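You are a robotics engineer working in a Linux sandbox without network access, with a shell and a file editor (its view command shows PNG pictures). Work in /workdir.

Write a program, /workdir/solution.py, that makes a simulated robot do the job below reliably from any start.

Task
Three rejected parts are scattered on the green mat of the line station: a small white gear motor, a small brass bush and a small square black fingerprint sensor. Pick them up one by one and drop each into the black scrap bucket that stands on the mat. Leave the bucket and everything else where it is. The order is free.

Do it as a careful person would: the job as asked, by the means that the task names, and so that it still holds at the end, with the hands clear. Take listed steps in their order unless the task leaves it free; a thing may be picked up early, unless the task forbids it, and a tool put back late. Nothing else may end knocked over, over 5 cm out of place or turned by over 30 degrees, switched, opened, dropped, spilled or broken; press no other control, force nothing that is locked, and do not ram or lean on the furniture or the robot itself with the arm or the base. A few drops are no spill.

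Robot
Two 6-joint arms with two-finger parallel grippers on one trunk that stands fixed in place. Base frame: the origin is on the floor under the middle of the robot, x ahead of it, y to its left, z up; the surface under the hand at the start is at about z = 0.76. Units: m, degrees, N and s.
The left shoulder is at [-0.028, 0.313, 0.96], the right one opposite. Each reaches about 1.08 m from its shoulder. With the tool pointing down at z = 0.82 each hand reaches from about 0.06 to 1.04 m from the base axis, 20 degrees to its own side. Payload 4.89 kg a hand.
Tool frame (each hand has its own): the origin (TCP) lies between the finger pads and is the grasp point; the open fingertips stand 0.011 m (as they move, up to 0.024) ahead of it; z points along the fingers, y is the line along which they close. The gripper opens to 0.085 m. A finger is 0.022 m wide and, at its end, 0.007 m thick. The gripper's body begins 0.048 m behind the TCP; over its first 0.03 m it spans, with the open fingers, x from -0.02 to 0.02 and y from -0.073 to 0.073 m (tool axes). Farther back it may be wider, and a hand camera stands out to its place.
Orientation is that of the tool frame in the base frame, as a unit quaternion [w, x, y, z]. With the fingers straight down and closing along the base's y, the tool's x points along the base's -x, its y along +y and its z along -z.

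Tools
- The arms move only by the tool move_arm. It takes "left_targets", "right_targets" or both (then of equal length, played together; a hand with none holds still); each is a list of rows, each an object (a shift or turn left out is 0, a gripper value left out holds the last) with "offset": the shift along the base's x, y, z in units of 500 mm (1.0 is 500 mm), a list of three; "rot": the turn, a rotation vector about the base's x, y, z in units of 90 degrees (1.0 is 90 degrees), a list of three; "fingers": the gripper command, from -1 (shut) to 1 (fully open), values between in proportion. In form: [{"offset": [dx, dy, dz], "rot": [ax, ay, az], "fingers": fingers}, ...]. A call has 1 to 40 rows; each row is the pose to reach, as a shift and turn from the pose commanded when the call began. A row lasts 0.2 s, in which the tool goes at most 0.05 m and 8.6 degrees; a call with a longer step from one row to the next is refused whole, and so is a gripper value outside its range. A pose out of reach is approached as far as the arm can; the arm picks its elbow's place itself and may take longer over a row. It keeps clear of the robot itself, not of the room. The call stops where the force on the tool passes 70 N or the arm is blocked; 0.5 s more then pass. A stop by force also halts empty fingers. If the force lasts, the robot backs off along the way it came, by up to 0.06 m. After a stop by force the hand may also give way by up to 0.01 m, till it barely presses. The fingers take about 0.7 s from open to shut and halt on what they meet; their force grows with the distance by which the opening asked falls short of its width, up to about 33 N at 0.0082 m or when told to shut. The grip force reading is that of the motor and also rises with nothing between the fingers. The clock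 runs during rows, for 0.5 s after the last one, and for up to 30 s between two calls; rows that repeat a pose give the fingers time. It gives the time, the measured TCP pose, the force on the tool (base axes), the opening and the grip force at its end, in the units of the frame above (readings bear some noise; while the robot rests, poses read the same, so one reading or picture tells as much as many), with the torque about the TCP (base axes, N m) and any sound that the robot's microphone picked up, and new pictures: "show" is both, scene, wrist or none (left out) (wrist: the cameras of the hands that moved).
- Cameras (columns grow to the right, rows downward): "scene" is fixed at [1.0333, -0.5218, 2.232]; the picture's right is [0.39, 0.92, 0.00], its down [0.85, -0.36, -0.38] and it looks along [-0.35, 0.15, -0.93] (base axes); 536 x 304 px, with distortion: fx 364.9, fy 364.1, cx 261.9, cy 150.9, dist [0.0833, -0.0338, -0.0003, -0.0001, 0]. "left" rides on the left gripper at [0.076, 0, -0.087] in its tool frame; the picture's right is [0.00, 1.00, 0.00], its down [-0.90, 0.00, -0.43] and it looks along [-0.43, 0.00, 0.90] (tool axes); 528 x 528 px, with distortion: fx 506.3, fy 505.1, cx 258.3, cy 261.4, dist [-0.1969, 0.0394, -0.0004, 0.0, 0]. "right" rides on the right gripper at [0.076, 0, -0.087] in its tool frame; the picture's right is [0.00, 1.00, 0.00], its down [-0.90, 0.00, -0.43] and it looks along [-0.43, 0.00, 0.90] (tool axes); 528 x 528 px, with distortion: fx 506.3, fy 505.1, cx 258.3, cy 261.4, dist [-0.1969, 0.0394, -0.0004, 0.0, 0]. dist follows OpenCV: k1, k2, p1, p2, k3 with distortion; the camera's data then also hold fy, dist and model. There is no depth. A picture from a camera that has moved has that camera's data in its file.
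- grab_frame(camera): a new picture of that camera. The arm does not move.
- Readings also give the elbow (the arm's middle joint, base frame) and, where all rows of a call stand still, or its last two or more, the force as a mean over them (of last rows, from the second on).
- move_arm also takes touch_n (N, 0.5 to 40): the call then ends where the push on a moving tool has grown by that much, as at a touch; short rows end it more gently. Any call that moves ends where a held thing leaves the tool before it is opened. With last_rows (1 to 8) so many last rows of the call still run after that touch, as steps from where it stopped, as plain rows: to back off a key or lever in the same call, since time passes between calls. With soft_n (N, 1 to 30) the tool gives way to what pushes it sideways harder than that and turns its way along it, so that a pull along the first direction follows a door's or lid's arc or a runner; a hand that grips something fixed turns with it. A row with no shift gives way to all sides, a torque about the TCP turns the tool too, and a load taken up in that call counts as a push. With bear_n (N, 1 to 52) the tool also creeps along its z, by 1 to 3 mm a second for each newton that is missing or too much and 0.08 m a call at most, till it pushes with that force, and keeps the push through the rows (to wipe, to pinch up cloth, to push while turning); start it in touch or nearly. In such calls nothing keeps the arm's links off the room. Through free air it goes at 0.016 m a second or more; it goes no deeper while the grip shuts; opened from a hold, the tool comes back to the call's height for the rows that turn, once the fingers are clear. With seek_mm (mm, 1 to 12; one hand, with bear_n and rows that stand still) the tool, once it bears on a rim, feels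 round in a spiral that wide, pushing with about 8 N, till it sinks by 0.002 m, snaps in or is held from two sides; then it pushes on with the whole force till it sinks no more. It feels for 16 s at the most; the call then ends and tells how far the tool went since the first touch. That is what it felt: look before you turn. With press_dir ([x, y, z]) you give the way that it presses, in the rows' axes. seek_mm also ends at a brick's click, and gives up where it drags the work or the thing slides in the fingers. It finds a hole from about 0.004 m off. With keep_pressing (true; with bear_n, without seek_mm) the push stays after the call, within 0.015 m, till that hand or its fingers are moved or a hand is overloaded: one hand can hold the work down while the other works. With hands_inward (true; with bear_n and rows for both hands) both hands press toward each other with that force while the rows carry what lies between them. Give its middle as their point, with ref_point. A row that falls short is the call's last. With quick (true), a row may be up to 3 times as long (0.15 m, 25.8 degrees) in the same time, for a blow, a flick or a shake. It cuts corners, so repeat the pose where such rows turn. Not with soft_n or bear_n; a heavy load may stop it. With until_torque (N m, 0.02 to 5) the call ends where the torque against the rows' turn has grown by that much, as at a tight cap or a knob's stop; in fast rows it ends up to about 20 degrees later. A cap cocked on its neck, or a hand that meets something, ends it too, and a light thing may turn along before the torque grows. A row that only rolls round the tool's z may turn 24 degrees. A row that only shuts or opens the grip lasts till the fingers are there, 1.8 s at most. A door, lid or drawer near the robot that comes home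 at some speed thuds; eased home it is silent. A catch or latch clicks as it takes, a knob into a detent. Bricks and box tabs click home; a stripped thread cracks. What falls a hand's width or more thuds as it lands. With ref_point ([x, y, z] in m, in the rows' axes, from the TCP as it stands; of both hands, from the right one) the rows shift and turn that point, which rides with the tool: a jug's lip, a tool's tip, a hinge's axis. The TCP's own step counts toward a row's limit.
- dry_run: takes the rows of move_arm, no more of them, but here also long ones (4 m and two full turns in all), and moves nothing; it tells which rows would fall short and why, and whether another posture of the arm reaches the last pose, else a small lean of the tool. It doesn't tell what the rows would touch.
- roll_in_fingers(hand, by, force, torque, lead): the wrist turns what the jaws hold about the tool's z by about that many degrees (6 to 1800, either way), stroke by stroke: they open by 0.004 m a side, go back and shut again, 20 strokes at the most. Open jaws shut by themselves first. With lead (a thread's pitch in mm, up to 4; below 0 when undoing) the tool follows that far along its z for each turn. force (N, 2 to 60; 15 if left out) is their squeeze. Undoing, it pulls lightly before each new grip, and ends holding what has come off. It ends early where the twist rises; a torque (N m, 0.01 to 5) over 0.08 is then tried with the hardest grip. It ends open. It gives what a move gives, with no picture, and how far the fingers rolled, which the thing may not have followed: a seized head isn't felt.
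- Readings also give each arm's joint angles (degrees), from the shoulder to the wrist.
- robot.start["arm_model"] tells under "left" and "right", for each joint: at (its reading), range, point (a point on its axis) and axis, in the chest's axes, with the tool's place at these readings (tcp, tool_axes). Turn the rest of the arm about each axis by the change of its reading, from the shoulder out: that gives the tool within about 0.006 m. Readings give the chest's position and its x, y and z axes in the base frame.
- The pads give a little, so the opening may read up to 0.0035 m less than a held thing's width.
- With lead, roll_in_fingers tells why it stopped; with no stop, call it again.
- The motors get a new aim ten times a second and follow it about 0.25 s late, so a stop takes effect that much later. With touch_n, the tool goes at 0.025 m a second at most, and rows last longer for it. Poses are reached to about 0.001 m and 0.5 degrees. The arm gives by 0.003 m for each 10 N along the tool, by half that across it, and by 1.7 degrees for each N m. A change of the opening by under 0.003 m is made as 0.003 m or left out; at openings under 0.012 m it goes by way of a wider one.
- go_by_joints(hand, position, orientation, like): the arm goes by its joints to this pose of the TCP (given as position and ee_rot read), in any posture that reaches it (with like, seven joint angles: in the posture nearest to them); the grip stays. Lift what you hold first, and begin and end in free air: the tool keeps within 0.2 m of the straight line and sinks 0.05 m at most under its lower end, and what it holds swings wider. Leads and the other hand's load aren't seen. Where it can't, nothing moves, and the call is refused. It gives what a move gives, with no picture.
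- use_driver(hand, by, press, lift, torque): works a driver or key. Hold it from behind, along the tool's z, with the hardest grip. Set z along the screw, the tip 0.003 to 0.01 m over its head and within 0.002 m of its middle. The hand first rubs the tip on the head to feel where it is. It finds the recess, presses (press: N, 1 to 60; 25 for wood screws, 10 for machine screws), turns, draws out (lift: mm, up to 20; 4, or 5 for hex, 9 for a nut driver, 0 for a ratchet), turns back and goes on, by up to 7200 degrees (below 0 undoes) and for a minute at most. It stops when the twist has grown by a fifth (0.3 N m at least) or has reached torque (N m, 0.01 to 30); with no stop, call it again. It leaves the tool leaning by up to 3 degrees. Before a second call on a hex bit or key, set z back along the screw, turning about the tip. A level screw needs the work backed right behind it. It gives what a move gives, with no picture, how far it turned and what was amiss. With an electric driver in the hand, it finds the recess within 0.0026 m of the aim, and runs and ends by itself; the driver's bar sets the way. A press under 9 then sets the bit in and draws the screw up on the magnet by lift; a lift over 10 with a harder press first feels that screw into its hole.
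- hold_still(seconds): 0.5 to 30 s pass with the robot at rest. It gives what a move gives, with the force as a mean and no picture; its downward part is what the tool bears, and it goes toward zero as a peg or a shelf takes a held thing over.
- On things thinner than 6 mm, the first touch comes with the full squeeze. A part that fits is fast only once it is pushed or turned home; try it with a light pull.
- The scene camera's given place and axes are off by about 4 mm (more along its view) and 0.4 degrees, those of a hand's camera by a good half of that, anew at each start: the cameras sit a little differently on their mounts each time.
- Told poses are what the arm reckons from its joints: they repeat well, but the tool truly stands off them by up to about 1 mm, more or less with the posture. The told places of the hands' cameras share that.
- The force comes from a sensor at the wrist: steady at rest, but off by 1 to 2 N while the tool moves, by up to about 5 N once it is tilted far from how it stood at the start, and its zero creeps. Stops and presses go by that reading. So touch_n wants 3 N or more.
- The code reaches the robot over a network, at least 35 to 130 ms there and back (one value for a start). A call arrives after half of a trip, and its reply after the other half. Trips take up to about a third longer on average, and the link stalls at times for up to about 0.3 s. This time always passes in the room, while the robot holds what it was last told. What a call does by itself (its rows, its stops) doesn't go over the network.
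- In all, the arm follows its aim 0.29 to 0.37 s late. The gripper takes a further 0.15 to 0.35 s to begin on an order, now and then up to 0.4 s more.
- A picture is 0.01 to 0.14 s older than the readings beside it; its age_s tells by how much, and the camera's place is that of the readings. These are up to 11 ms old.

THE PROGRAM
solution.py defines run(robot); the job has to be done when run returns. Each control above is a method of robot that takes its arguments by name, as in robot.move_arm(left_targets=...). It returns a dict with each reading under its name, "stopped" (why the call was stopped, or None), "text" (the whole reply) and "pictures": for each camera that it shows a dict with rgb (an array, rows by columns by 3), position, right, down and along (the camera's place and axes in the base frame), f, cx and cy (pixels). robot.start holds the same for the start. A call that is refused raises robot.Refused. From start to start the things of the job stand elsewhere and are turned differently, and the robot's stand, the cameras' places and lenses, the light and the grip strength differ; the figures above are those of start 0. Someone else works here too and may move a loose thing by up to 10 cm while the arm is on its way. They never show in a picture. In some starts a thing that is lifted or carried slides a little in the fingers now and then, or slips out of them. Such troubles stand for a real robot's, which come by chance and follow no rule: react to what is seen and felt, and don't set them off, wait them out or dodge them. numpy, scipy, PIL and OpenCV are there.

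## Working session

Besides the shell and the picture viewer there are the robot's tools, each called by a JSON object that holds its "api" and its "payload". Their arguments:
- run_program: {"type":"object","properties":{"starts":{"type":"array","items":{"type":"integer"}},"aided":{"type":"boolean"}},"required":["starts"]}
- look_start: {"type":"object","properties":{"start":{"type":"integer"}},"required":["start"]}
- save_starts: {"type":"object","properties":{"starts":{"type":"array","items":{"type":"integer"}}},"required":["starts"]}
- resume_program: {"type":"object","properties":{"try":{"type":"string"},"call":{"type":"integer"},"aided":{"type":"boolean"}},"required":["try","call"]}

Start 0 reads:
time_s: 0.0
left_position: [0.3873, -0.0229, 1.2892]
left_ee_rot: [0.0, 0.0, 1.0, 0.0]
left_ft_force: [0.0, 0.0, 0.0]
left_wrist_torque: [0.0, 0.0, 0.0]
left_opening: 0.0852
left_finger_force: 0.1
left_joint angles: [39.5, 9.9, 0.0, 57.2, 67.1, 90.0, 39.5]
left_elbow: [0.1122, 0.3679, 1.379]
right_position: [0.3526, -0.4358, 1.3046]
right_ee_rot: [-0.001, -0.001, 1.0, 0.001]
right_ft_force: [0.0, 0.0, 0.0]
right_wrist_torque: [0.0, 0.0, 0.0]
right_opening: 0.0852
right_finger_force: 0.0
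right_joint angles: [-30.3, -24.4, 0.0, 83.8, 59.2, 90.0, -30.4]
right_elbow: [-0.088, -0.3249, 1.3472]
chest position: [0.0001, -0.0001, 0.96]
chest axes: [[1.0, 0.0, 0.0], [0.0, 1.0, 0.0], [0.0, 0.0, 1.0]]
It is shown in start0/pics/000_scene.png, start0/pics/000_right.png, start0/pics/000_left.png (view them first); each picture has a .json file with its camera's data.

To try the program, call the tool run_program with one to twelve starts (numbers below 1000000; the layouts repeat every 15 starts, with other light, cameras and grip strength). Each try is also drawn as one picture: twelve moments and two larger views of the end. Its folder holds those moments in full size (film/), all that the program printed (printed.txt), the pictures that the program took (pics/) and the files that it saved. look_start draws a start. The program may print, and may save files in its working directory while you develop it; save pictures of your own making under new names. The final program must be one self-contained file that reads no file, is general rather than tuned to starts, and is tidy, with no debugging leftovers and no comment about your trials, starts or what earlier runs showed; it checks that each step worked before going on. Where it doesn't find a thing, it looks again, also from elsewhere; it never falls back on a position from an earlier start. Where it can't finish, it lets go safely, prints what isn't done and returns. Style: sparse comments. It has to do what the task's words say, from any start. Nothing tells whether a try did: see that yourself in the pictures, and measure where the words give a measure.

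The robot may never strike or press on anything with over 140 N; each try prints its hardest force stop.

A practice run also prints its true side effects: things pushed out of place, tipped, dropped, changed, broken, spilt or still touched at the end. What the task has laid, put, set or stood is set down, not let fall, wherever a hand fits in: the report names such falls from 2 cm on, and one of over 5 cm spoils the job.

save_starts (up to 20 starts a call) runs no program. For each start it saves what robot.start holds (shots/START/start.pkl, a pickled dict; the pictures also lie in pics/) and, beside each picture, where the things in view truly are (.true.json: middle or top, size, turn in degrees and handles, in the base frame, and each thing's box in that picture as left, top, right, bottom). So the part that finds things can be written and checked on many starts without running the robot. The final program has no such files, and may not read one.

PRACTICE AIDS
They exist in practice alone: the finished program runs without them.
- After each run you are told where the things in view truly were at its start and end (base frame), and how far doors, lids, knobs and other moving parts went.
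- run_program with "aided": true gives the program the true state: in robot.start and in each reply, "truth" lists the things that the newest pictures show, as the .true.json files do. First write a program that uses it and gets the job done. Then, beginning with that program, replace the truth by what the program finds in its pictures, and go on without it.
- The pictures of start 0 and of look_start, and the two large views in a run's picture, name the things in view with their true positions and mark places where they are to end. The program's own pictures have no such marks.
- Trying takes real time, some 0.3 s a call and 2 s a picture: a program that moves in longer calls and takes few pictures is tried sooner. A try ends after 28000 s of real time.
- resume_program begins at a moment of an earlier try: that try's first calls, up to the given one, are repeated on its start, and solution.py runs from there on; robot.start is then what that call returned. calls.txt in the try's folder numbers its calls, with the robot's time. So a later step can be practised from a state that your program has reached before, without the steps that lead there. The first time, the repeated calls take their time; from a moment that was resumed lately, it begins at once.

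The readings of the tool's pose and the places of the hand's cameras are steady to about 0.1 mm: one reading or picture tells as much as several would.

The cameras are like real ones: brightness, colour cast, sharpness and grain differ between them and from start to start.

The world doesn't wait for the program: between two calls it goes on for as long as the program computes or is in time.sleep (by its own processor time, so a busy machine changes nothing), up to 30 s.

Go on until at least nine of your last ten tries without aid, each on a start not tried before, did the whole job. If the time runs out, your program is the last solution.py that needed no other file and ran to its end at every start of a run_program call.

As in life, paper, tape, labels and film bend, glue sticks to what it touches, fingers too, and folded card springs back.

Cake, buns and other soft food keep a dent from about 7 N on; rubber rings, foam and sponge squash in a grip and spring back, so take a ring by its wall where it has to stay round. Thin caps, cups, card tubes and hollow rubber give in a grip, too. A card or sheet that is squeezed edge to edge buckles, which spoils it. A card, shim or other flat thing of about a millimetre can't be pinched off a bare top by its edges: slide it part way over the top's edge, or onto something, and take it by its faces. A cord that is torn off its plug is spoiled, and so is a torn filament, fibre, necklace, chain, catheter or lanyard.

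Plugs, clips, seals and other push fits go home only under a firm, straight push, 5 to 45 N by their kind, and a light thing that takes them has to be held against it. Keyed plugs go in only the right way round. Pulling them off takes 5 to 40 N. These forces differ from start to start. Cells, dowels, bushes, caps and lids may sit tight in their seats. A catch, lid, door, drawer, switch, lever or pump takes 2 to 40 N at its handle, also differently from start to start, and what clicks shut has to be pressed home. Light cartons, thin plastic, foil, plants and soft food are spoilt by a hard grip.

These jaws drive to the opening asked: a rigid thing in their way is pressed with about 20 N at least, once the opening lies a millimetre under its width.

```bash
cd /workdir; ls -laR . | head -50; cat start0/pics/*.json; nproc; free -g; python3 -V; pip list 2>/dev/null
```

```text
.:
total 16
drwxr-xr-x  4 agent agent 4096 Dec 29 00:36 .
drwxr-xr-x 22 root  root  4096 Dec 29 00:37 ..
drwxr-xr-x  2 agent agent 4096 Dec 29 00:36 pics
drwxr-xr-x  3 agent agent 4096 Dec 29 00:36 start0

./pics:
total 8
drwxr-xr-x 2 agent agent 4096 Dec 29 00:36 .
drwxr-xr-x 4 agent agent 4096 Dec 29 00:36 ..

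./start0:
total 12
drwxr-xr-x 3 agent agent 4096 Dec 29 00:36 .
drwxr-xr-x 4 agent agent 4096 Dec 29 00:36 ..
drwxr-xr-x 2 agent agent 4096 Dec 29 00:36 pics

./start0/pics:
total 988
drwxr-xr-x 2 agent agent   4096 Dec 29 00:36 .
drwxr-xr-x 3 agent agent   4096 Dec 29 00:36 ..
-rw-r--r-- 1 agent agent    272 Jan  1  1970 000_left.json
-rw-r--r-- 1 agent agent 349129 Jan  1  1970 000_left.png
-rw-r--r-- 1 agent agent    272 Jan  1  1970 000_right.json
-rw-r--r-- 1 agent agent 371046 Jan  1  1970 000_right.png
-rw-r--r-- 1 agent agent    276 Jan  1  1970 000_scene.json
-rw-r--r-- 1 agent agent 262367 Jan  1  1970 000_scene.png
{"position": [0.3116, -0.0234, 1.3763], "right": [-0.0025, 1.0, 0.0009], "down": [0.9027, 0.0018, 0.4303], "along": [0.4303, 0.0019, -0.9027], "f": 506.3, "cx": 258.3, "cy": 261.4, "fy": 505.1, "dist": [-0.1969, 0.0394, -0.0004, 0.0, 0], "model": "radial", "age_s": 0.041}{"position": [0.2773, -0.4357, 1.3917], "right": [-0.0035, 1.0, 0.0025], "down": [0.9037, 0.0021, 0.4282], "along": [0.4282, 0.0039, -0.9037], "f": 506.3, "cx": 258.3, "cy": 261.4, "fy": 505.1, "dist": [-0.1969, 0.0394, -0.0004, 0.0, 0], "model": "radial", "age_s": 0.042}{"position": [1.0333, -0.5218, 2.232], "right": [0.3906, 0.9206, 0.0], "down": [0.8524, -0.3617, -0.3776], "along": [-0.3476, 0.1475, -0.926], "f": 364.9, "cx": 261.9, "cy": 150.9, "fy": 364.1, "dist": [0.0833, -0.0338, -0.0003, -0.0001, 0], "model": "radial", "age_s": 0.057}2
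               total        used        free      shared  buff/cache   available
Mem:               3           0           3           0           0           3
Swap:              0           0           0
Python 3.13.15
```

View /workdir/start0/pics/000_scene.png

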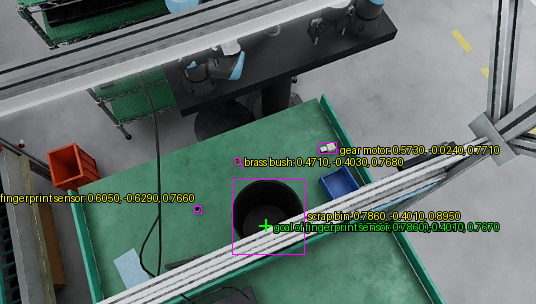

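View /workdir/start0/pics/000_right.png

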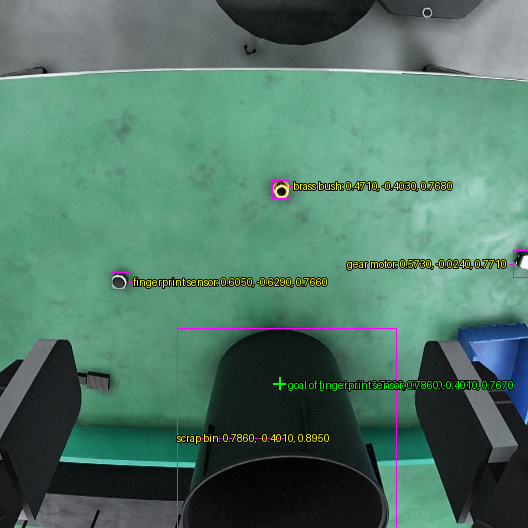

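View /workdir/start0/pics/000_left.png

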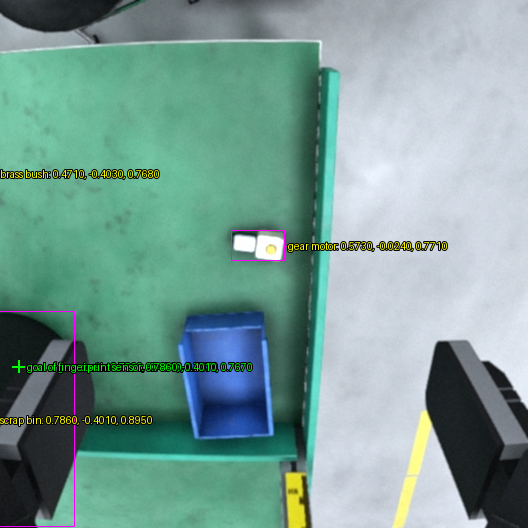

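{"api": "save_starts", "payload": {"starts": [0,1,2,3,4,5,6,7,8,9,10,11,12,13,14,15,16,17,18,19]}}

```text
shots/0: start.pkl, pics/000_scene.true.json, pics/000_right.true.json, pics/000_left.true.json
shots/1: start.pkl, pics/000_scene.true.json, pics/000_right.true.json, pics/000_left.true.json
shots/2: start.pkl, pics/000_scene.true.json, pics/000_right.true.json, pics/000_left.true.json
shots/3: start.pkl, pics/000_scene.true.json, pics/000_right.true.json, pics/000_left.true.json
shots/4: start.pkl, pics/000_scene.true.json, pics/000_right.true.json, pics/000_left.true.json
shots/5: start.pkl, pics/000_scene.true.json, pics/000_right.true.json, pics/000_left.true.json
shots/6: start.pkl, pics/000_scene.true.json, pics/000_right.true.json, pics/000_left.true.json
shots/7: start.pkl, pics/000_scene.true.json, pics/000_right.true.json, pics/000_left.true.json
shots/8: start.pkl, pics/000_scene.true.json, pics/000_right.true.json, pics/000_left.true.json
shots/9: start.pkl, pics/000_scene.true.json, pics/000_right.true.json, pics/000_left.true.json
shots/10: start.pkl, pics/000_scene.true.json, pics/000_right.true.json, pics/000_left.true.json
shots/11: start.pkl, pics/000_scene.true.json, pics/000_right.true.json, pics/000_left.true.json
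shots/12: start.pkl, pics/000_scene.true.json, pics/000_right.true.json, pics/000_left.true.json
shots/13: start.pkl, pics/000_scene.true.json, pics/000_right.true.json, pics/000_left.true.json
shots/14: start.pkl, pics/000_scene.true.json, pics/000_right.true.json, pics/000_left.true.json
shots/15: start.pkl, pics/000_scene.true.json, pics/000_right.true.json, pics/000_left.true.json
shots/16: start.pkl, pics/000_scene.true.json, pics/000_right.true.json, pics/000_left.true.json
shots/17: start.pkl, pics/000_scene.true.json, pics/000_right.true.json, pics/000_left.true.json
shots/18: start.pkl, pics/000_scene.true.json, pics/000_right.true.json, pics/000_left.true.json
shots/19: start.pkl, pics/000_scene.true.json, pics/000_right.true.json, pics/000_left.true.json
```

```bash
cd /workdir; ls -R shots/0; cat shots/0/pics/*.true.json; python3 -c "
import pickle,numpy as np
s=pickle.load(open('shots/0/start.pkl','rb'))
for k,v in s.items():
    if k=='pictures':
        for c,p in v.items():
            print(c,{a:(b if a!='rgb' else b.shape) for a,b in p.items()})
    else: print(k,repr(v))
import cv2,scipy;print(cv2.__version__,scipy.__version__,np.__version__)
"
```

```text
shots/0:
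pics
start.pkl

shots/0/pics:
000_left.json
000_left.png
000_left.true.json
000_right.json
000_right.png
000_right.true.json
000_scene.json
000_scene.png
000_scene.true.json
{"time_s": 0.0, "things": [{"name": "gear motor", "centre": [0.573, -0.024, 0.771], "size": [0.032, 0.064, 0.022], "yaw": 173.0, "tilt": 0, "foot_top_z": [0.76, 0.782], "box": [231, 230, 284, 260]}, {"name": "scrap bin", "centre": [0.786, -0.401, 0.895], "size": [0.24, 0.24, 0.27], "yaw": 80.0, "tilt": 0, "foot_top_z": [0.76, 1.03], "box": [-30, 311, 74, 526]}, {"name": "brass bush", "centre": [0.471, -0.403, 0.768], "size": [0.021, 0.021, 0.016], "yaw": -132.0, "tilt": 0, "foot_top_z": [0.76, 0.776], "box": [-29, 163, -18, 181]}, {"name": "fingerprint sensor", "centre": [0.605, -0.629, 0.766], "size": [0.022, 0.022, 0.012], "yaw": -73.0, "tilt": 0, "foot_top_z": [0.76, 0.772]}]}{"time_s": 0.0, "things": [{"name": "gear motor", "centre": [0.573, -0.024, 0.771], "size": [0.032, 0.064, 0.022], "yaw": 173.0, "tilt": 0, "foot_top_z": [0.76, 0.782], "box": [513, 250, 547, 277]}, {"name": "scrap bin", "centre": [0.786, -0.401, 0.895], "size": [0.24, 0.24, 0.27], "yaw": 80.0, "tilt": 0, "foot_top_z": [0.76, 1.03], "box": [177, 328, 396, 548]}, {"name": "brass bush", "centre": [0.471, -0.403, 0.768], "size": [0.021, 0.021, 0.016], "yaw": -132.0, "tilt": 0, "foot_top_z": [0.76, 0.776], "box": [272, 180, 289, 198]}, {"name": "fingerprint sensor", "centre": [0.605, -0.629, 0.766], "size": [0.022, 0.022, 0.012], "yaw": -73.0, "tilt": 0, "foot_top_z": [0.76, 0.772], "box": [111, 272, 129, 289]}]}{"time_s": 0.0, "things": [{"name": "gear motor", "centre": [0.573, -0.024, 0.771], "size": [0.032, 0.064, 0.022], "yaw": 173.0, "tilt": 0, "foot_top_z": [0.76, 0.782], "box": [319, 142, 336, 153]}, {"name": "scrap bin",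 "centre": [0.786, -0.401, 0.895], "size": [0.24, 0.24, 0.27], "yaw": 80.0, "tilt": 0, "foot_top_z": [0.76, 1.03], "box": [232, 179, 304, 254]}, {"name": "brass bush", "centre": [0.471, -0.403, 0.768], "size": [0.021, 0.021, 0.016], "yaw": -132.0, "tilt": 0, "foot_top_z": [0.76, 0.776], "box": [235, 158, 240, 164]}, {"name": "fingerprint sensor", "centre": [0.605, -0.629, 0.766], "size": [0.022, 0.022, 0.012], "yaw": -73.0, "tilt": 0, "foot_top_z": [0.76, 0.772], "box": [194, 206, 201, 213]}]}stopped None
text 'time_s: 0.0\nleft_position: [0.3873, -0.0229, 1.2892]\nleft_ee_rot: [0.0, 0.0, 1.0, 0.0]\nleft_ft_force: [0.0, 0.0, 0.0]\nleft_wrist_torque: [0.0, 0.0, 0.0]\nleft_opening: 0.0852\nleft_finger_force: 0.1\nleft_joint angles: [39.5, 9.9, 0.0, 57.2, 67.1, 90.0, 39.5]\nleft_elbow: [0.1122, 0.3679, 1.379]\nright_position: [0.3526, -0.4358, 1.3046]\nright_ee_rot: [-0.001, -0.001, 1.0, 0.001]\nright_ft_force: [0.0, 0.0, 0.0]\nright_wrist_torque: [0.0, 0.0, 0.0]\nright_opening: 0.0852\nright_finger_force: 0.0\nright_joint angles: [-30.3, -24.4, 0.0, 83.8, 59.2, 90.0, -30.4]\nright_elbow: [-0.088, -0.3249, 1.3472]\nchest position: [0.0001, -0.0001, 0.96]\nchest axes: [[1.0, 0.0, 0.0], [0.0, 1.0, 0.0], [0.0, 0.0, 1.0]]'
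time_s 0.0
left_position [0.3873, -0.0229, 1.2892]
left_ee_rot [0.0, 0.0, 1.0, 0.0]
left_ft_force [0.0, 0.0, 0.0]
left_wrist_torque [0.0, 0.0, 0.0]
left_opening 0.0852
left_finger_force 0.1
left_joint angles [39.5, 9.9, 0.0, 57.2, 67.1, 90.0, 39.5]
left_elbow [0.1122, 0.3679, 1.379]
right_position [0.3526, -0.4358, 1.3046]
right_ee_rot [-0.001, -0.001, 1.0, 0.001]
right_ft_force [0.0, 0.0, 0.0]
right_wrist_torque [0.0, 0.0, 0.0]
right_opening 0.0852
right_finger_force 0.0
right_joint angles [-30.3, -24.4, 0.0, 83.8, 59.2, 90.0, -30.4]
right_elbow [-0.088, -0.3249, 1.3472]
chest position [0.0001, -0.0001, 0.96]
chest axes [[1.0, 0.0, 0.0], [0.0, 1.0, 0.0], [0.0, 0.0, 1.0]]
scene {'position': array([ 1.0333, -0.5218,  2.232 ]), 'right': array([0.3906, 0.9206, 0.    ]), 'down': array([ 0.8524, -0.3617, -0.3776]), 'along': array([-0.3476,  0.1475, -0.926 ]), 'f': 364.9, 'cx': 261.9, 'cy': 150.9, 'fy': 364.1, 'dist': array([ 0.0833, -0.0338, -0.0003, -0.0001,  0.    ]), 'model': 'radial', 'age_s': 0.057, 'rgb': (304, 536, 3)}
right {'position': array([ 0.2773, -0.4357,  1.3917]), 'right': array([-0.0035,  1.    ,  0.0025]), 'down': array([0.9037, 0.0021, 0.4282]), 'along': array([ 0.4282,  0.0039, -0.9037]), 'f': 506.3, 'cx': 258.3, 'cy': 261.4, 'fy': 505.1, 'dist': array([-0.1969,  0.0394, -0.0004,  0.    ,  0.    ]), 'model': 'radial', 'age_s': 0.042, 'rgb': (528, 528, 3)}
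left {'position': array([ 0.3116, -0.0234,  1.3763]), 'right': array([-2.5e-03,  1.0e+00,  9.0e-04]), 'down': array([0.9027, 0.0018, 0.4303]), 'along': array([ 0.4303,  0.0019, -0.9027]), 'f': 506.3, 'cx': 258.3, 'cy': 261.4, 'fy': 505.1, 'dist': array([-0.1969,  0.0394, -0.0004,  0.    ,  0.    ]), 'model': 'radial', 'age_s': 0.041, 'rgb': (528, 528, 3)}
arm_model {'left': {'at': [39.46, 9.9, 0.0, 57.21, 67.12, 90.0, 39.46], 'range': [[-170.0, 170.0], [-95.0, 112.0], [0.0, 0.0], [2.0, 164.0], [-66.0, 273.0], [-170.0, 170.0], [-175.0, 175.0]], 'point': [[0.06, 0.42, 0.0], [-0.0277, 0.3135, 0.0], [-0.0277, 0.3135, 0.0], [0.112, 0.3682, 0.4187], [0.3908, 0.1386, 0.5712], [0.31, 0.0406, 0.5712], [0.3873, -0.023, 0.4712]], 'axis': [[0.0, 0.0, -1.0], [0.6356, 0.772, 0.0], [0.0, 0.0, 0.0], [0.6356, 0.772, 0.0], [-0.6356, -0.772, 0.0], [0.772, -0.6356, 0.0003], [-0.0002, 0.0002, 1.0]], 'slides': [False, False, False, False, False, False, False], 'tcp': [0.3873, -0.023, 0.3292], 'tool_axes': [[-1.0, 0.0001, -0.0002], [0.0001, 1.0, -0.0002], [0.0002, -0.0002, -1.0]]}, 'right': {'at': [-30.3, -24.44, 0.0, 83.76, 59.18, 90.0, -30.37], 'range': [[-170.0, 170.0], [-95.0, 112.0], [0.0, 0.0], [2.0, 164.0], [-66.0, 273.0], [-170.0, 170.0], [-175.0, 175.0]], 'point': [[0.06, -0.42, 0.0], [0.1296, -0.3009, 0.0], [0.1296, -0.3009, 0.0], [-0.0883, -0.3252, 0.3869], [0.2028, -0.4953, 0.5869], [0.2669, -0.3857, 0.5869], [0.353, -0.436, 0.4867]], 'axis': [[0.0, 0.0, 1.0], [0.5045, 0.8634, 0.0], [0.0, 0.0, 0.0], [0.5045, 0.8634, 0.0], [-0.5045, -0.8634, 0.0], [-0.8634, 0.5045, 0.0026], [-0.0022, 0.0013, -1.0]], 'slides': [False, False, False, False, False, False, False], 'tcp': [0.3527, -0.4358, 0.3446], 'tool_axes': [[-1.0, -0.0012, 0.0022], [-0.0012, 1.0, 0.0013], [-0.0022, 0.0013, -1.0]]}}
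4.12.0 1.16.1 2.3.5
```

```bash
cd /workdir; python3 -c "
import pickle,json,numpy as np
for i in range(20):
    s=pickle.load(open(f'shots/{i}/start.pkl','rb'))
    print(i,'L',s['left_position'],'R',s['right_position'],'scene',s['pictures']['scene']['position'],s['pictures']['scene']['rgb'].shape,s['pictures']['left']['rgb'].shape,s['pictures']['left']['f'])
    seen={}
    for c in ['scene','left','right']:
        t=json.load(open(f'shots/{i}/pics/000_{c}.true.json'))
        if i==1: print(t)
"
```

```text
0 L [0.3873, -0.0229, 1.2892] R [0.3526, -0.4358, 1.3046] scene [ 1.0333 -0.5218  2.232 ] (304, 536, 3) (528, 528, 3) 506.3
1 L [0.3839, -0.0569, 1.2214] R [0.355, -0.4342, 1.3099] scene [ 0.4268 -0.2981  1.9212] (304, 536, 3) (528, 528, 3) 506.3
{'time_s': 0.0, 'things': [{'name': 'gear motor', 'centre': [0.499, 0.0, 0.771], 'size': [0.032, 0.064, 0.022], 'yaw': 92.0, 'tilt': 0, 'foot_top_z': [0.76, 0.782], 'box': [318, 127, 338, 143]}, {'name': 'scrap bin', 'centre': [0.494, -0.28, 0.895], 'size': [0.24, 0.24, 0.27], 'yaw': -85.0, 'tilt': 0, 'foot_top_z': [0.76, 1.03], 'box': [241, 156, 331, 247]}, {'name': 'brass bush', 'centre': [0.332, -0.132, 0.768], 'size': [0.021, 0.021, 0.016], 'yaw': -121.0, 'tilt': 0, 'foot_top_z': [0.76, 0.776], 'box': [265, 134, 271, 140]}, {'name': 'fingerprint sensor', 'centre': [0.391, -0.466, 0.766], 'size': [0.022, 0.022, 0.012], 'yaw': -141.0, 'tilt': 0, 'foot_top_z': [0.76, 0.772], 'box': [221, 221, 229, 228]}]}
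{'time_s': 0.0, 'things': [{'name': 'gear motor', 'centre': [0.499, 0.0, 0.771], 'size': [0.032, 0.064, 0.022], 'yaw': 92.0, 'tilt': 0, 'foot_top_z': [0.76, 0.782], 'box': [294, 175, 324, 238]}, {'name': 'scrap bin', 'centre': [0.494, -0.28, 0.895], 'size': [0.24, 0.24, 0.27], 'yaw': -85.0, 'tilt': 0, 'foot_top_z': [0.76, 1.03], 'box': [-26, 115, 153, 431]}, {'name': 'brass bush', 'centre': [0.332, -0.132, 0.768], 'size': [0.021, 0.021, 0.016], 'yaw': -121.0, 'tilt': 0, 'foot_top_z': [0.76, 0.776], 'box': [175, 43, 198, 65]}, {'name': 'fingerprint sensor', 'centre': [0.391, -0.466, 0.766], 'size': [0.022, 0.022, 0.012], 'yaw': -141.0, 'tilt': 0, 'foot_top_z': [0.76, 0.772]}]}
{'time_s': 0.0, 'things': [{'name': 'gear motor', 'centre': [0.499, 0.0, 0.771], 'size': [0.032, 0.064, 0.022], 'yaw': 92.0, 'tilt': 0, 'foot_top_z': [0.76, 0.782]}, {'name': 'scrap bin', 'centre': [0.494, -0.28, 0.895], 'size': [0.24, 0.24, 0.27], 'yaw': -85.0, 'tilt': 0, 'foot_top_z': [0.76, 1.03], 'box': [299, 127, 544, 411]}, {'name': 'brass bush', 'centre': [0.332, -0.132, 0.768], 'size': [0.021, 0.021, 0.016], 'yaw': -121.0, 'tilt': 0, 'foot_top_z': [0.76, 0.776], 'box': [489, 73, 510, 92]}, {'name': 'fingerprint sensor', 'centre': [0.391, -0.466, 0.766], 'size': [0.022, 0.022, 0.012], 'yaw': -141.0, 'tilt': 0, 'foot_top_z': [0.76, 0.772], 'box': [225, 113, 243, 133]}]}
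2 L [0.3859, -0.0405, 1.2885] R [0.3238, -0.458, 1.2901] scene [ 0.297  -0.4281  2.0188] (304, 536, 3) (528, 528, 3) 506.3
3 L [0.3857, -0.044, 1.245] R [0.3204, -0.46, 1.293] scene [ 0.5294 -0.1203  1.9259] (304, 536, 3) (528, 528, 3) 506.3
4 L [0.3842, -0.0562, 1.2214] R [0.3228, -0.3474, 1.3395] scene [ 0.7246 -0.3425  1.9357] (304, 536, 3) (528, 528, 3) 506.3
5 L [0.3876, -0.0145, 1.2553] R [0.3285, -0.493, 1.3123] scene [ 0.3716 -0.4671  1.9314] (304, 536, 3) (528, 528, 3) 506.3
6 L [0.3875, -0.0187, 1.2613] R [0.3568, -0.4325, 1.3226] scene [ 0.8439 -0.3954  2.011 ] (304, 536, 3) (528, 528, 3) 506.3
7 L [0.3867, -0.0292, 1.2555] R [0.2857, -0.3785, 1.323] scene [ 0.258  -0.4364  1.9563] (304, 536, 3) (528, 528, 3) 506.3
8 L [0.3864, -0.039, 1.2809] R [0.3903, -0.4549, 1.2944] scene [ 0.3059 -0.5302  2.0009] (304, 536, 3) (528, 528, 3) 506.3
9 L [0.3867, -0.0336, 1.2733] R [0.2848, -0.3793, 1.3141] scene [ 0.8873 -0.6172  1.9945] (304, 536, 3) (528, 528, 3) 506.3
10 L [0.3875, -0.0099, 1.2215] R [0.4412, -0.4752, 1.2726] scene [ 0.4573 -0.4492  1.9869] (304, 536, 3) (528, 528, 3) 506.3
11 L [0.3873, -0.0257, 1.244] R [0.4793, -0.6015, 1.2487] scene [ 0.8672 -0.1704  1.965 ] (304, 536, 3) (528, 528, 3) 506.3
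12 L [0.3841, -0.056, 1.2212] R [0.2873, -0.3776, 1.3315] scene [-0.4461 -0.7433  1.8194] (304, 536, 3) (528, 528, 3) 506.3
13 L [0.3859, 0.044, 1.2546] R [0.4637, -0.3972, 1.2741] scene [ 0.515  -0.3267  1.9619] (304, 536, 3) (528, 528, 3) 506.3
14 L [0.3814, -0.0735, 1.2735] R [0.3342, -0.4506, 1.2463] scene [ 0.4059 -0.2967  1.9275] (304, 536, 3) (528, 528, 3) 506.3
15 L [0.3831, -0.0615, 1.2557] R [0.3832, -0.4094, 1.2566] scene [ 0.8604 -0.3026  1.9479] (304, 536, 3) (528, 528, 3) 506.3
16 L [0.3878, -0.0127, 1.2599] R [0.2954, -0.3709, 1.3419] scene [ 0.4259 -0.2329  1.9275] (304, 536, 3) (528, 528, 3) 506.3
17 L [0.3829, -0.063, 1.221] R [0.309, -0.3601, 1.3507] scene [ 0.5074 -0.5737  1.9886] (304, 536, 3) (528, 528, 3) 506.3
18 L [0.3859, -0.0401, 1.2212] R [0.4381, -0.4901, 1.2471] scene [ 0.7923 -0.4912  1.9062] (304, 536, 3) (528, 528, 3) 506.3
19 L [0.3805, -0.0762, 1.2815] R [0.4241, -0.4784, 1.2603] scene [ 0.406  -0.4205  1.9709] (304, 536, 3) (528, 528, 3) 506.3
```

```bash
cd /workdir; mkdir -p dev; cat > dev/mont.py <<'E'
import pickle,json,numpy as np,cv2,sys
def truth(i):
    d={}
    for c in ['scene','left','right']:
        for t in json.load(open(f'shots/{i}/pics/000_{c}.true.json'))['things']:
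            d[t['name']]=t
    return d
if __name__=='__main__':
    ids=[int(a) for a in sys.argv[2:]]
    rows=[]
    for i in ids:
        s=pickle.load(open(f'shots/{i}/start.pkl','rb'))
        p=s['pictures']
        sc=cv2.resize(p['scene']['rgb'],None,fx=528/304,fy=528/304,interpolation=cv2.INTER_CUBIC)
        r=np.hstack([sc,p['right']['rgb'],p['left']['rgb']]).copy()
        cv2.putText(r,str(i),(5,25),0,1,(255,0,0),2)
        rows.append(r)
    cv2.imwrite(sys.argv[1],np.vstack(rows)[...,::-1])
E
python3 -c "
import sys;sys.path.insert(0,'dev')
from mont import *
for i in range(20):
    d=truth(i)
    print(i,' | '.join(f\"{k[:5]} {v['centre']} {v['size']} {v['yaw']} {v['tilt']}\" for k,v in sorted(d.items())))
"
python3 dev/mont.py dev/m0.png 1 2 3; python3 dev/mont.py dev/m1.png 4 5 6; python3 dev/mont.py dev/m2.png 7 8 9;python3 dev/mont.py dev/m3.png 10 11 12;python3 dev/mont.py dev/m4.png 13 14 15
```

```text
0 brass [0.471, -0.403, 0.768] [0.021, 0.021, 0.016] -132.0 0 | finge [0.605, -0.629, 0.766] [0.022, 0.022, 0.012] -73.0 0 | gear  [0.573, -0.024, 0.771] [0.032, 0.064, 0.022] 173.0 0 | scrap [0.786, -0.401, 0.895] [0.24, 0.24, 0.27] 80.0 0
1 brass [0.332, -0.132, 0.768] [0.021, 0.021, 0.016] -121.0 0 | finge [0.391, -0.466, 0.766] [0.022, 0.022, 0.012] -141.0 0 | gear  [0.499, 0.0, 0.771] [0.032, 0.064, 0.022] 92.0 0 | scrap [0.494, -0.28, 0.895] [0.24, 0.24, 0.27] -85.0 0
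2 brass [0.354, -0.175, 0.768] [0.021, 0.021, 0.016] 114.0 0 | finge [0.443, -0.737, 0.766] [0.022, 0.022, 0.012] 147.0 0 | gear  [0.369, -0.081, 0.771] [0.032, 0.064, 0.022] -117.0 0 | scrap [0.467, -0.379, 0.895] [0.24, 0.24, 0.27] -8.0 0
3 brass [0.35, -0.33, 0.768] [0.021, 0.021, 0.016] -19.0 0 | finge [0.424, -0.741, 0.766] [0.022, 0.022, 0.012] 119.0 0 | gear  [0.524, -0.278, 0.771] [0.032, 0.064, 0.022] -157.0 0 | scrap [0.622, -0.462, 0.895] [0.24, 0.24, 0.27] -94.0 0
4 brass [0.642, -0.255, 0.768] [0.021, 0.021, 0.016] 142.0 0 | finge [0.367, -0.728, 0.766] [0.022, 0.022, 0.012] 62.0 0 | gear  [0.436, -0.212, 0.771] [0.032, 0.064, 0.022] -151.0 0 | scrap [0.642, -0.493, 0.895] [0.24, 0.24, 0.27] -176.0 0
5 brass [0.429, -0.165, 0.768] [0.021, 0.021, 0.016] 116.0 0 | finge [0.434, -0.648, 0.766] [0.022, 0.022, 0.012] 88.0 0 | gear  [0.768, -0.216, 0.771] [0.032, 0.064, 0.022] -38.0 0 | scrap [0.549, -0.38, 0.895] [0.24, 0.24, 0.27] 97.0 0
6 brass [0.384, -0.191, 0.768] [0.021, 0.021, 0.016] -15.0 0 | finge [0.353, -0.888, 0.766] [0.022, 0.022, 0.012] -127.0 0 | gear  [0.389, -0.1, 0.771] [0.032, 0.064, 0.022] 177.0 0 | scrap [0.613, -0.403, 0.895] [0.24, 0.24, 0.27] 96.0 0
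7 brass [0.495, -0.134, 0.768] [0.021, 0.021, 0.016] 40.0 0 | finge [0.35, -0.616, 0.766] [0.022, 0.022, 0.012] -80.0 0 | gear  [0.427, -0.01, 0.771] [0.032, 0.064, 0.022] -24.0 0 | scrap [0.627, -0.453, 0.895] [0.24, 0.24, 0.27] 106.0 0
8 brass [0.454, -0.165, 0.768] [0.021, 0.021, 0.016] 9.0 0 | finge [0.594, -0.811, 0.766] [0.022, 0.022, 0.012] -113.0 0 | gear  [0.723, -0.47, 0.771] [0.032, 0.064, 0.022] -129.0 0 | scrap [0.425, -0.535, 0.895] [0.24, 0.24, 0.27] -86.0 0
9 brass [0.591, -0.139, 0.768] [0.021, 0.021, 0.016] -126.0 0 | finge [0.405, -0.916, 0.766] [0.022, 0.022, 0.012] -120.0 0 | gear  [0.562, -0.279, 0.771] [0.032, 0.064, 0.022] -79.0 0 | scrap [0.671, -0.476, 0.895] [0.24, 0.24, 0.27] 70.0 0
10 brass [0.715, -0.304, 0.768] [0.021, 0.021, 0.016] -178.0 0 | finge [0.419, -0.725, 0.766] [0.022, 0.022, 0.012] -121.0 0 | gear  [0.565, -0.352, 0.771] [0.032, 0.064, 0.022] 42.0 0 | scrap [0.755, -0.471, 0.895] [0.24, 0.24, 0.27] -172.0 0
11 brass [0.441, -0.114, 0.768] [0.021, 0.021, 0.016] -48.0 0 | finge [0.639, -0.721, 0.766] [0.022, 0.022, 0.012] 38.0 0 | gear  [0.546, -0.019, 0.771] [0.032, 0.064, 0.022] 157.0 0 | scrap [0.725, -0.338, 0.895] [0.24, 0.24, 0.27] -82.0 0
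12 brass [0.414, -0.331, 0.768] [0.021, 0.021, 0.016] -98.0 0 | finge [0.441, -0.745, 0.766] [0.022, 0.022, 0.012] 130.0 0 | gear  [0.649, -0.16, 0.771] [0.032, 0.064, 0.022] -4.0 0 | scrap [0.654, -0.483, 0.895] [0.24, 0.24, 0.27] -136.0 0
13 brass [0.611, -0.003, 0.768] [0.021, 0.021, 0.016] -69.0 0 | finge [0.63, -0.449, 0.766] [0.022, 0.022, 0.012] 29.0 0 | gear  [0.377, -0.051, 0.771] [0.032, 0.064, 0.022] 15.0 0 | scrap [0.509, -0.26, 0.895] [0.24, 0.24, 0.27] -69.0 0
14 brass [0.466, -0.052, 0.768] [0.021, 0.021, 0.016] -160.0 0 | finge [0.392, -0.524, 0.766] [0.022, 0.022, 0.012] -84.0 0 | gear  [0.405, -0.182, 0.771] [0.032, 0.064, 0.022] 9.0 0 | scrap [0.541, -0.441, 0.895] [0.24, 0.24, 0.27] -91.0 0
15 brass [0.471, -0.403, 0.768] [0.021, 0.021, 0.016] -132.0 0 | finge [0.605, -0.629, 0.766] [0.022, 0.022, 0.012] -73.0 0 | gear  [0.573, -0.024, 0.771] [0.032, 0.064, 0.022] 173.0 0 | scrap [0.786, -0.401, 0.895] [0.24, 0.24, 0.27] 80.0 0
16 brass [0.332, -0.132, 0.768] [0.021, 0.021, 0.016] -121.0 0 | finge [0.391, -0.466, 0.766] [0.022, 0.022, 0.012] -141.0 0 | gear  [0.499, 0.0, 0.771] [0.032, 0.064, 0.022] 92.0 0 | scrap [0.494, -0.28, 0.895] [0.24, 0.24, 0.27] -85.0 0
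17 brass [0.354, -0.175, 0.768] [0.021, 0.021, 0.016] 114.0 0 | finge [0.443, -0.737, 0.766] [0.022, 0.022, 0.012] 147.0 0 | gear  [0.369, -0.081, 0.771] [0.032, 0.064, 0.022] -117.0 0 | scrap [0.467, -0.379, 0.895] [0.24, 0.24, 0.27] -8.0 0
18 brass [0.35, -0.33, 0.768] [0.021, 0.021, 0.016] -19.0 0 | finge [0.424, -0.741, 0.766] [0.022, 0.022, 0.012] 119.0 0 | gear  [0.524, -0.278, 0.771] [0.032, 0.064, 0.022] -157.0 0 | scrap [0.622, -0.462, 0.895] [0.24, 0.24, 0.27] -94.0 0
19 brass [0.642, -0.255, 0.768] [0.021, 0.021, 0.016] 142.0 0 | finge [0.367, -0.728, 0.766] [0.022, 0.022, 0.012] 63.0 0 | gear  [0.436, -0.212, 0.771] [0.032, 0.064, 0.022] -151.0 0 | scrap [0.642, -0.493, 0.895] [0.24, 0.24, 0.27] -176.0 0
```

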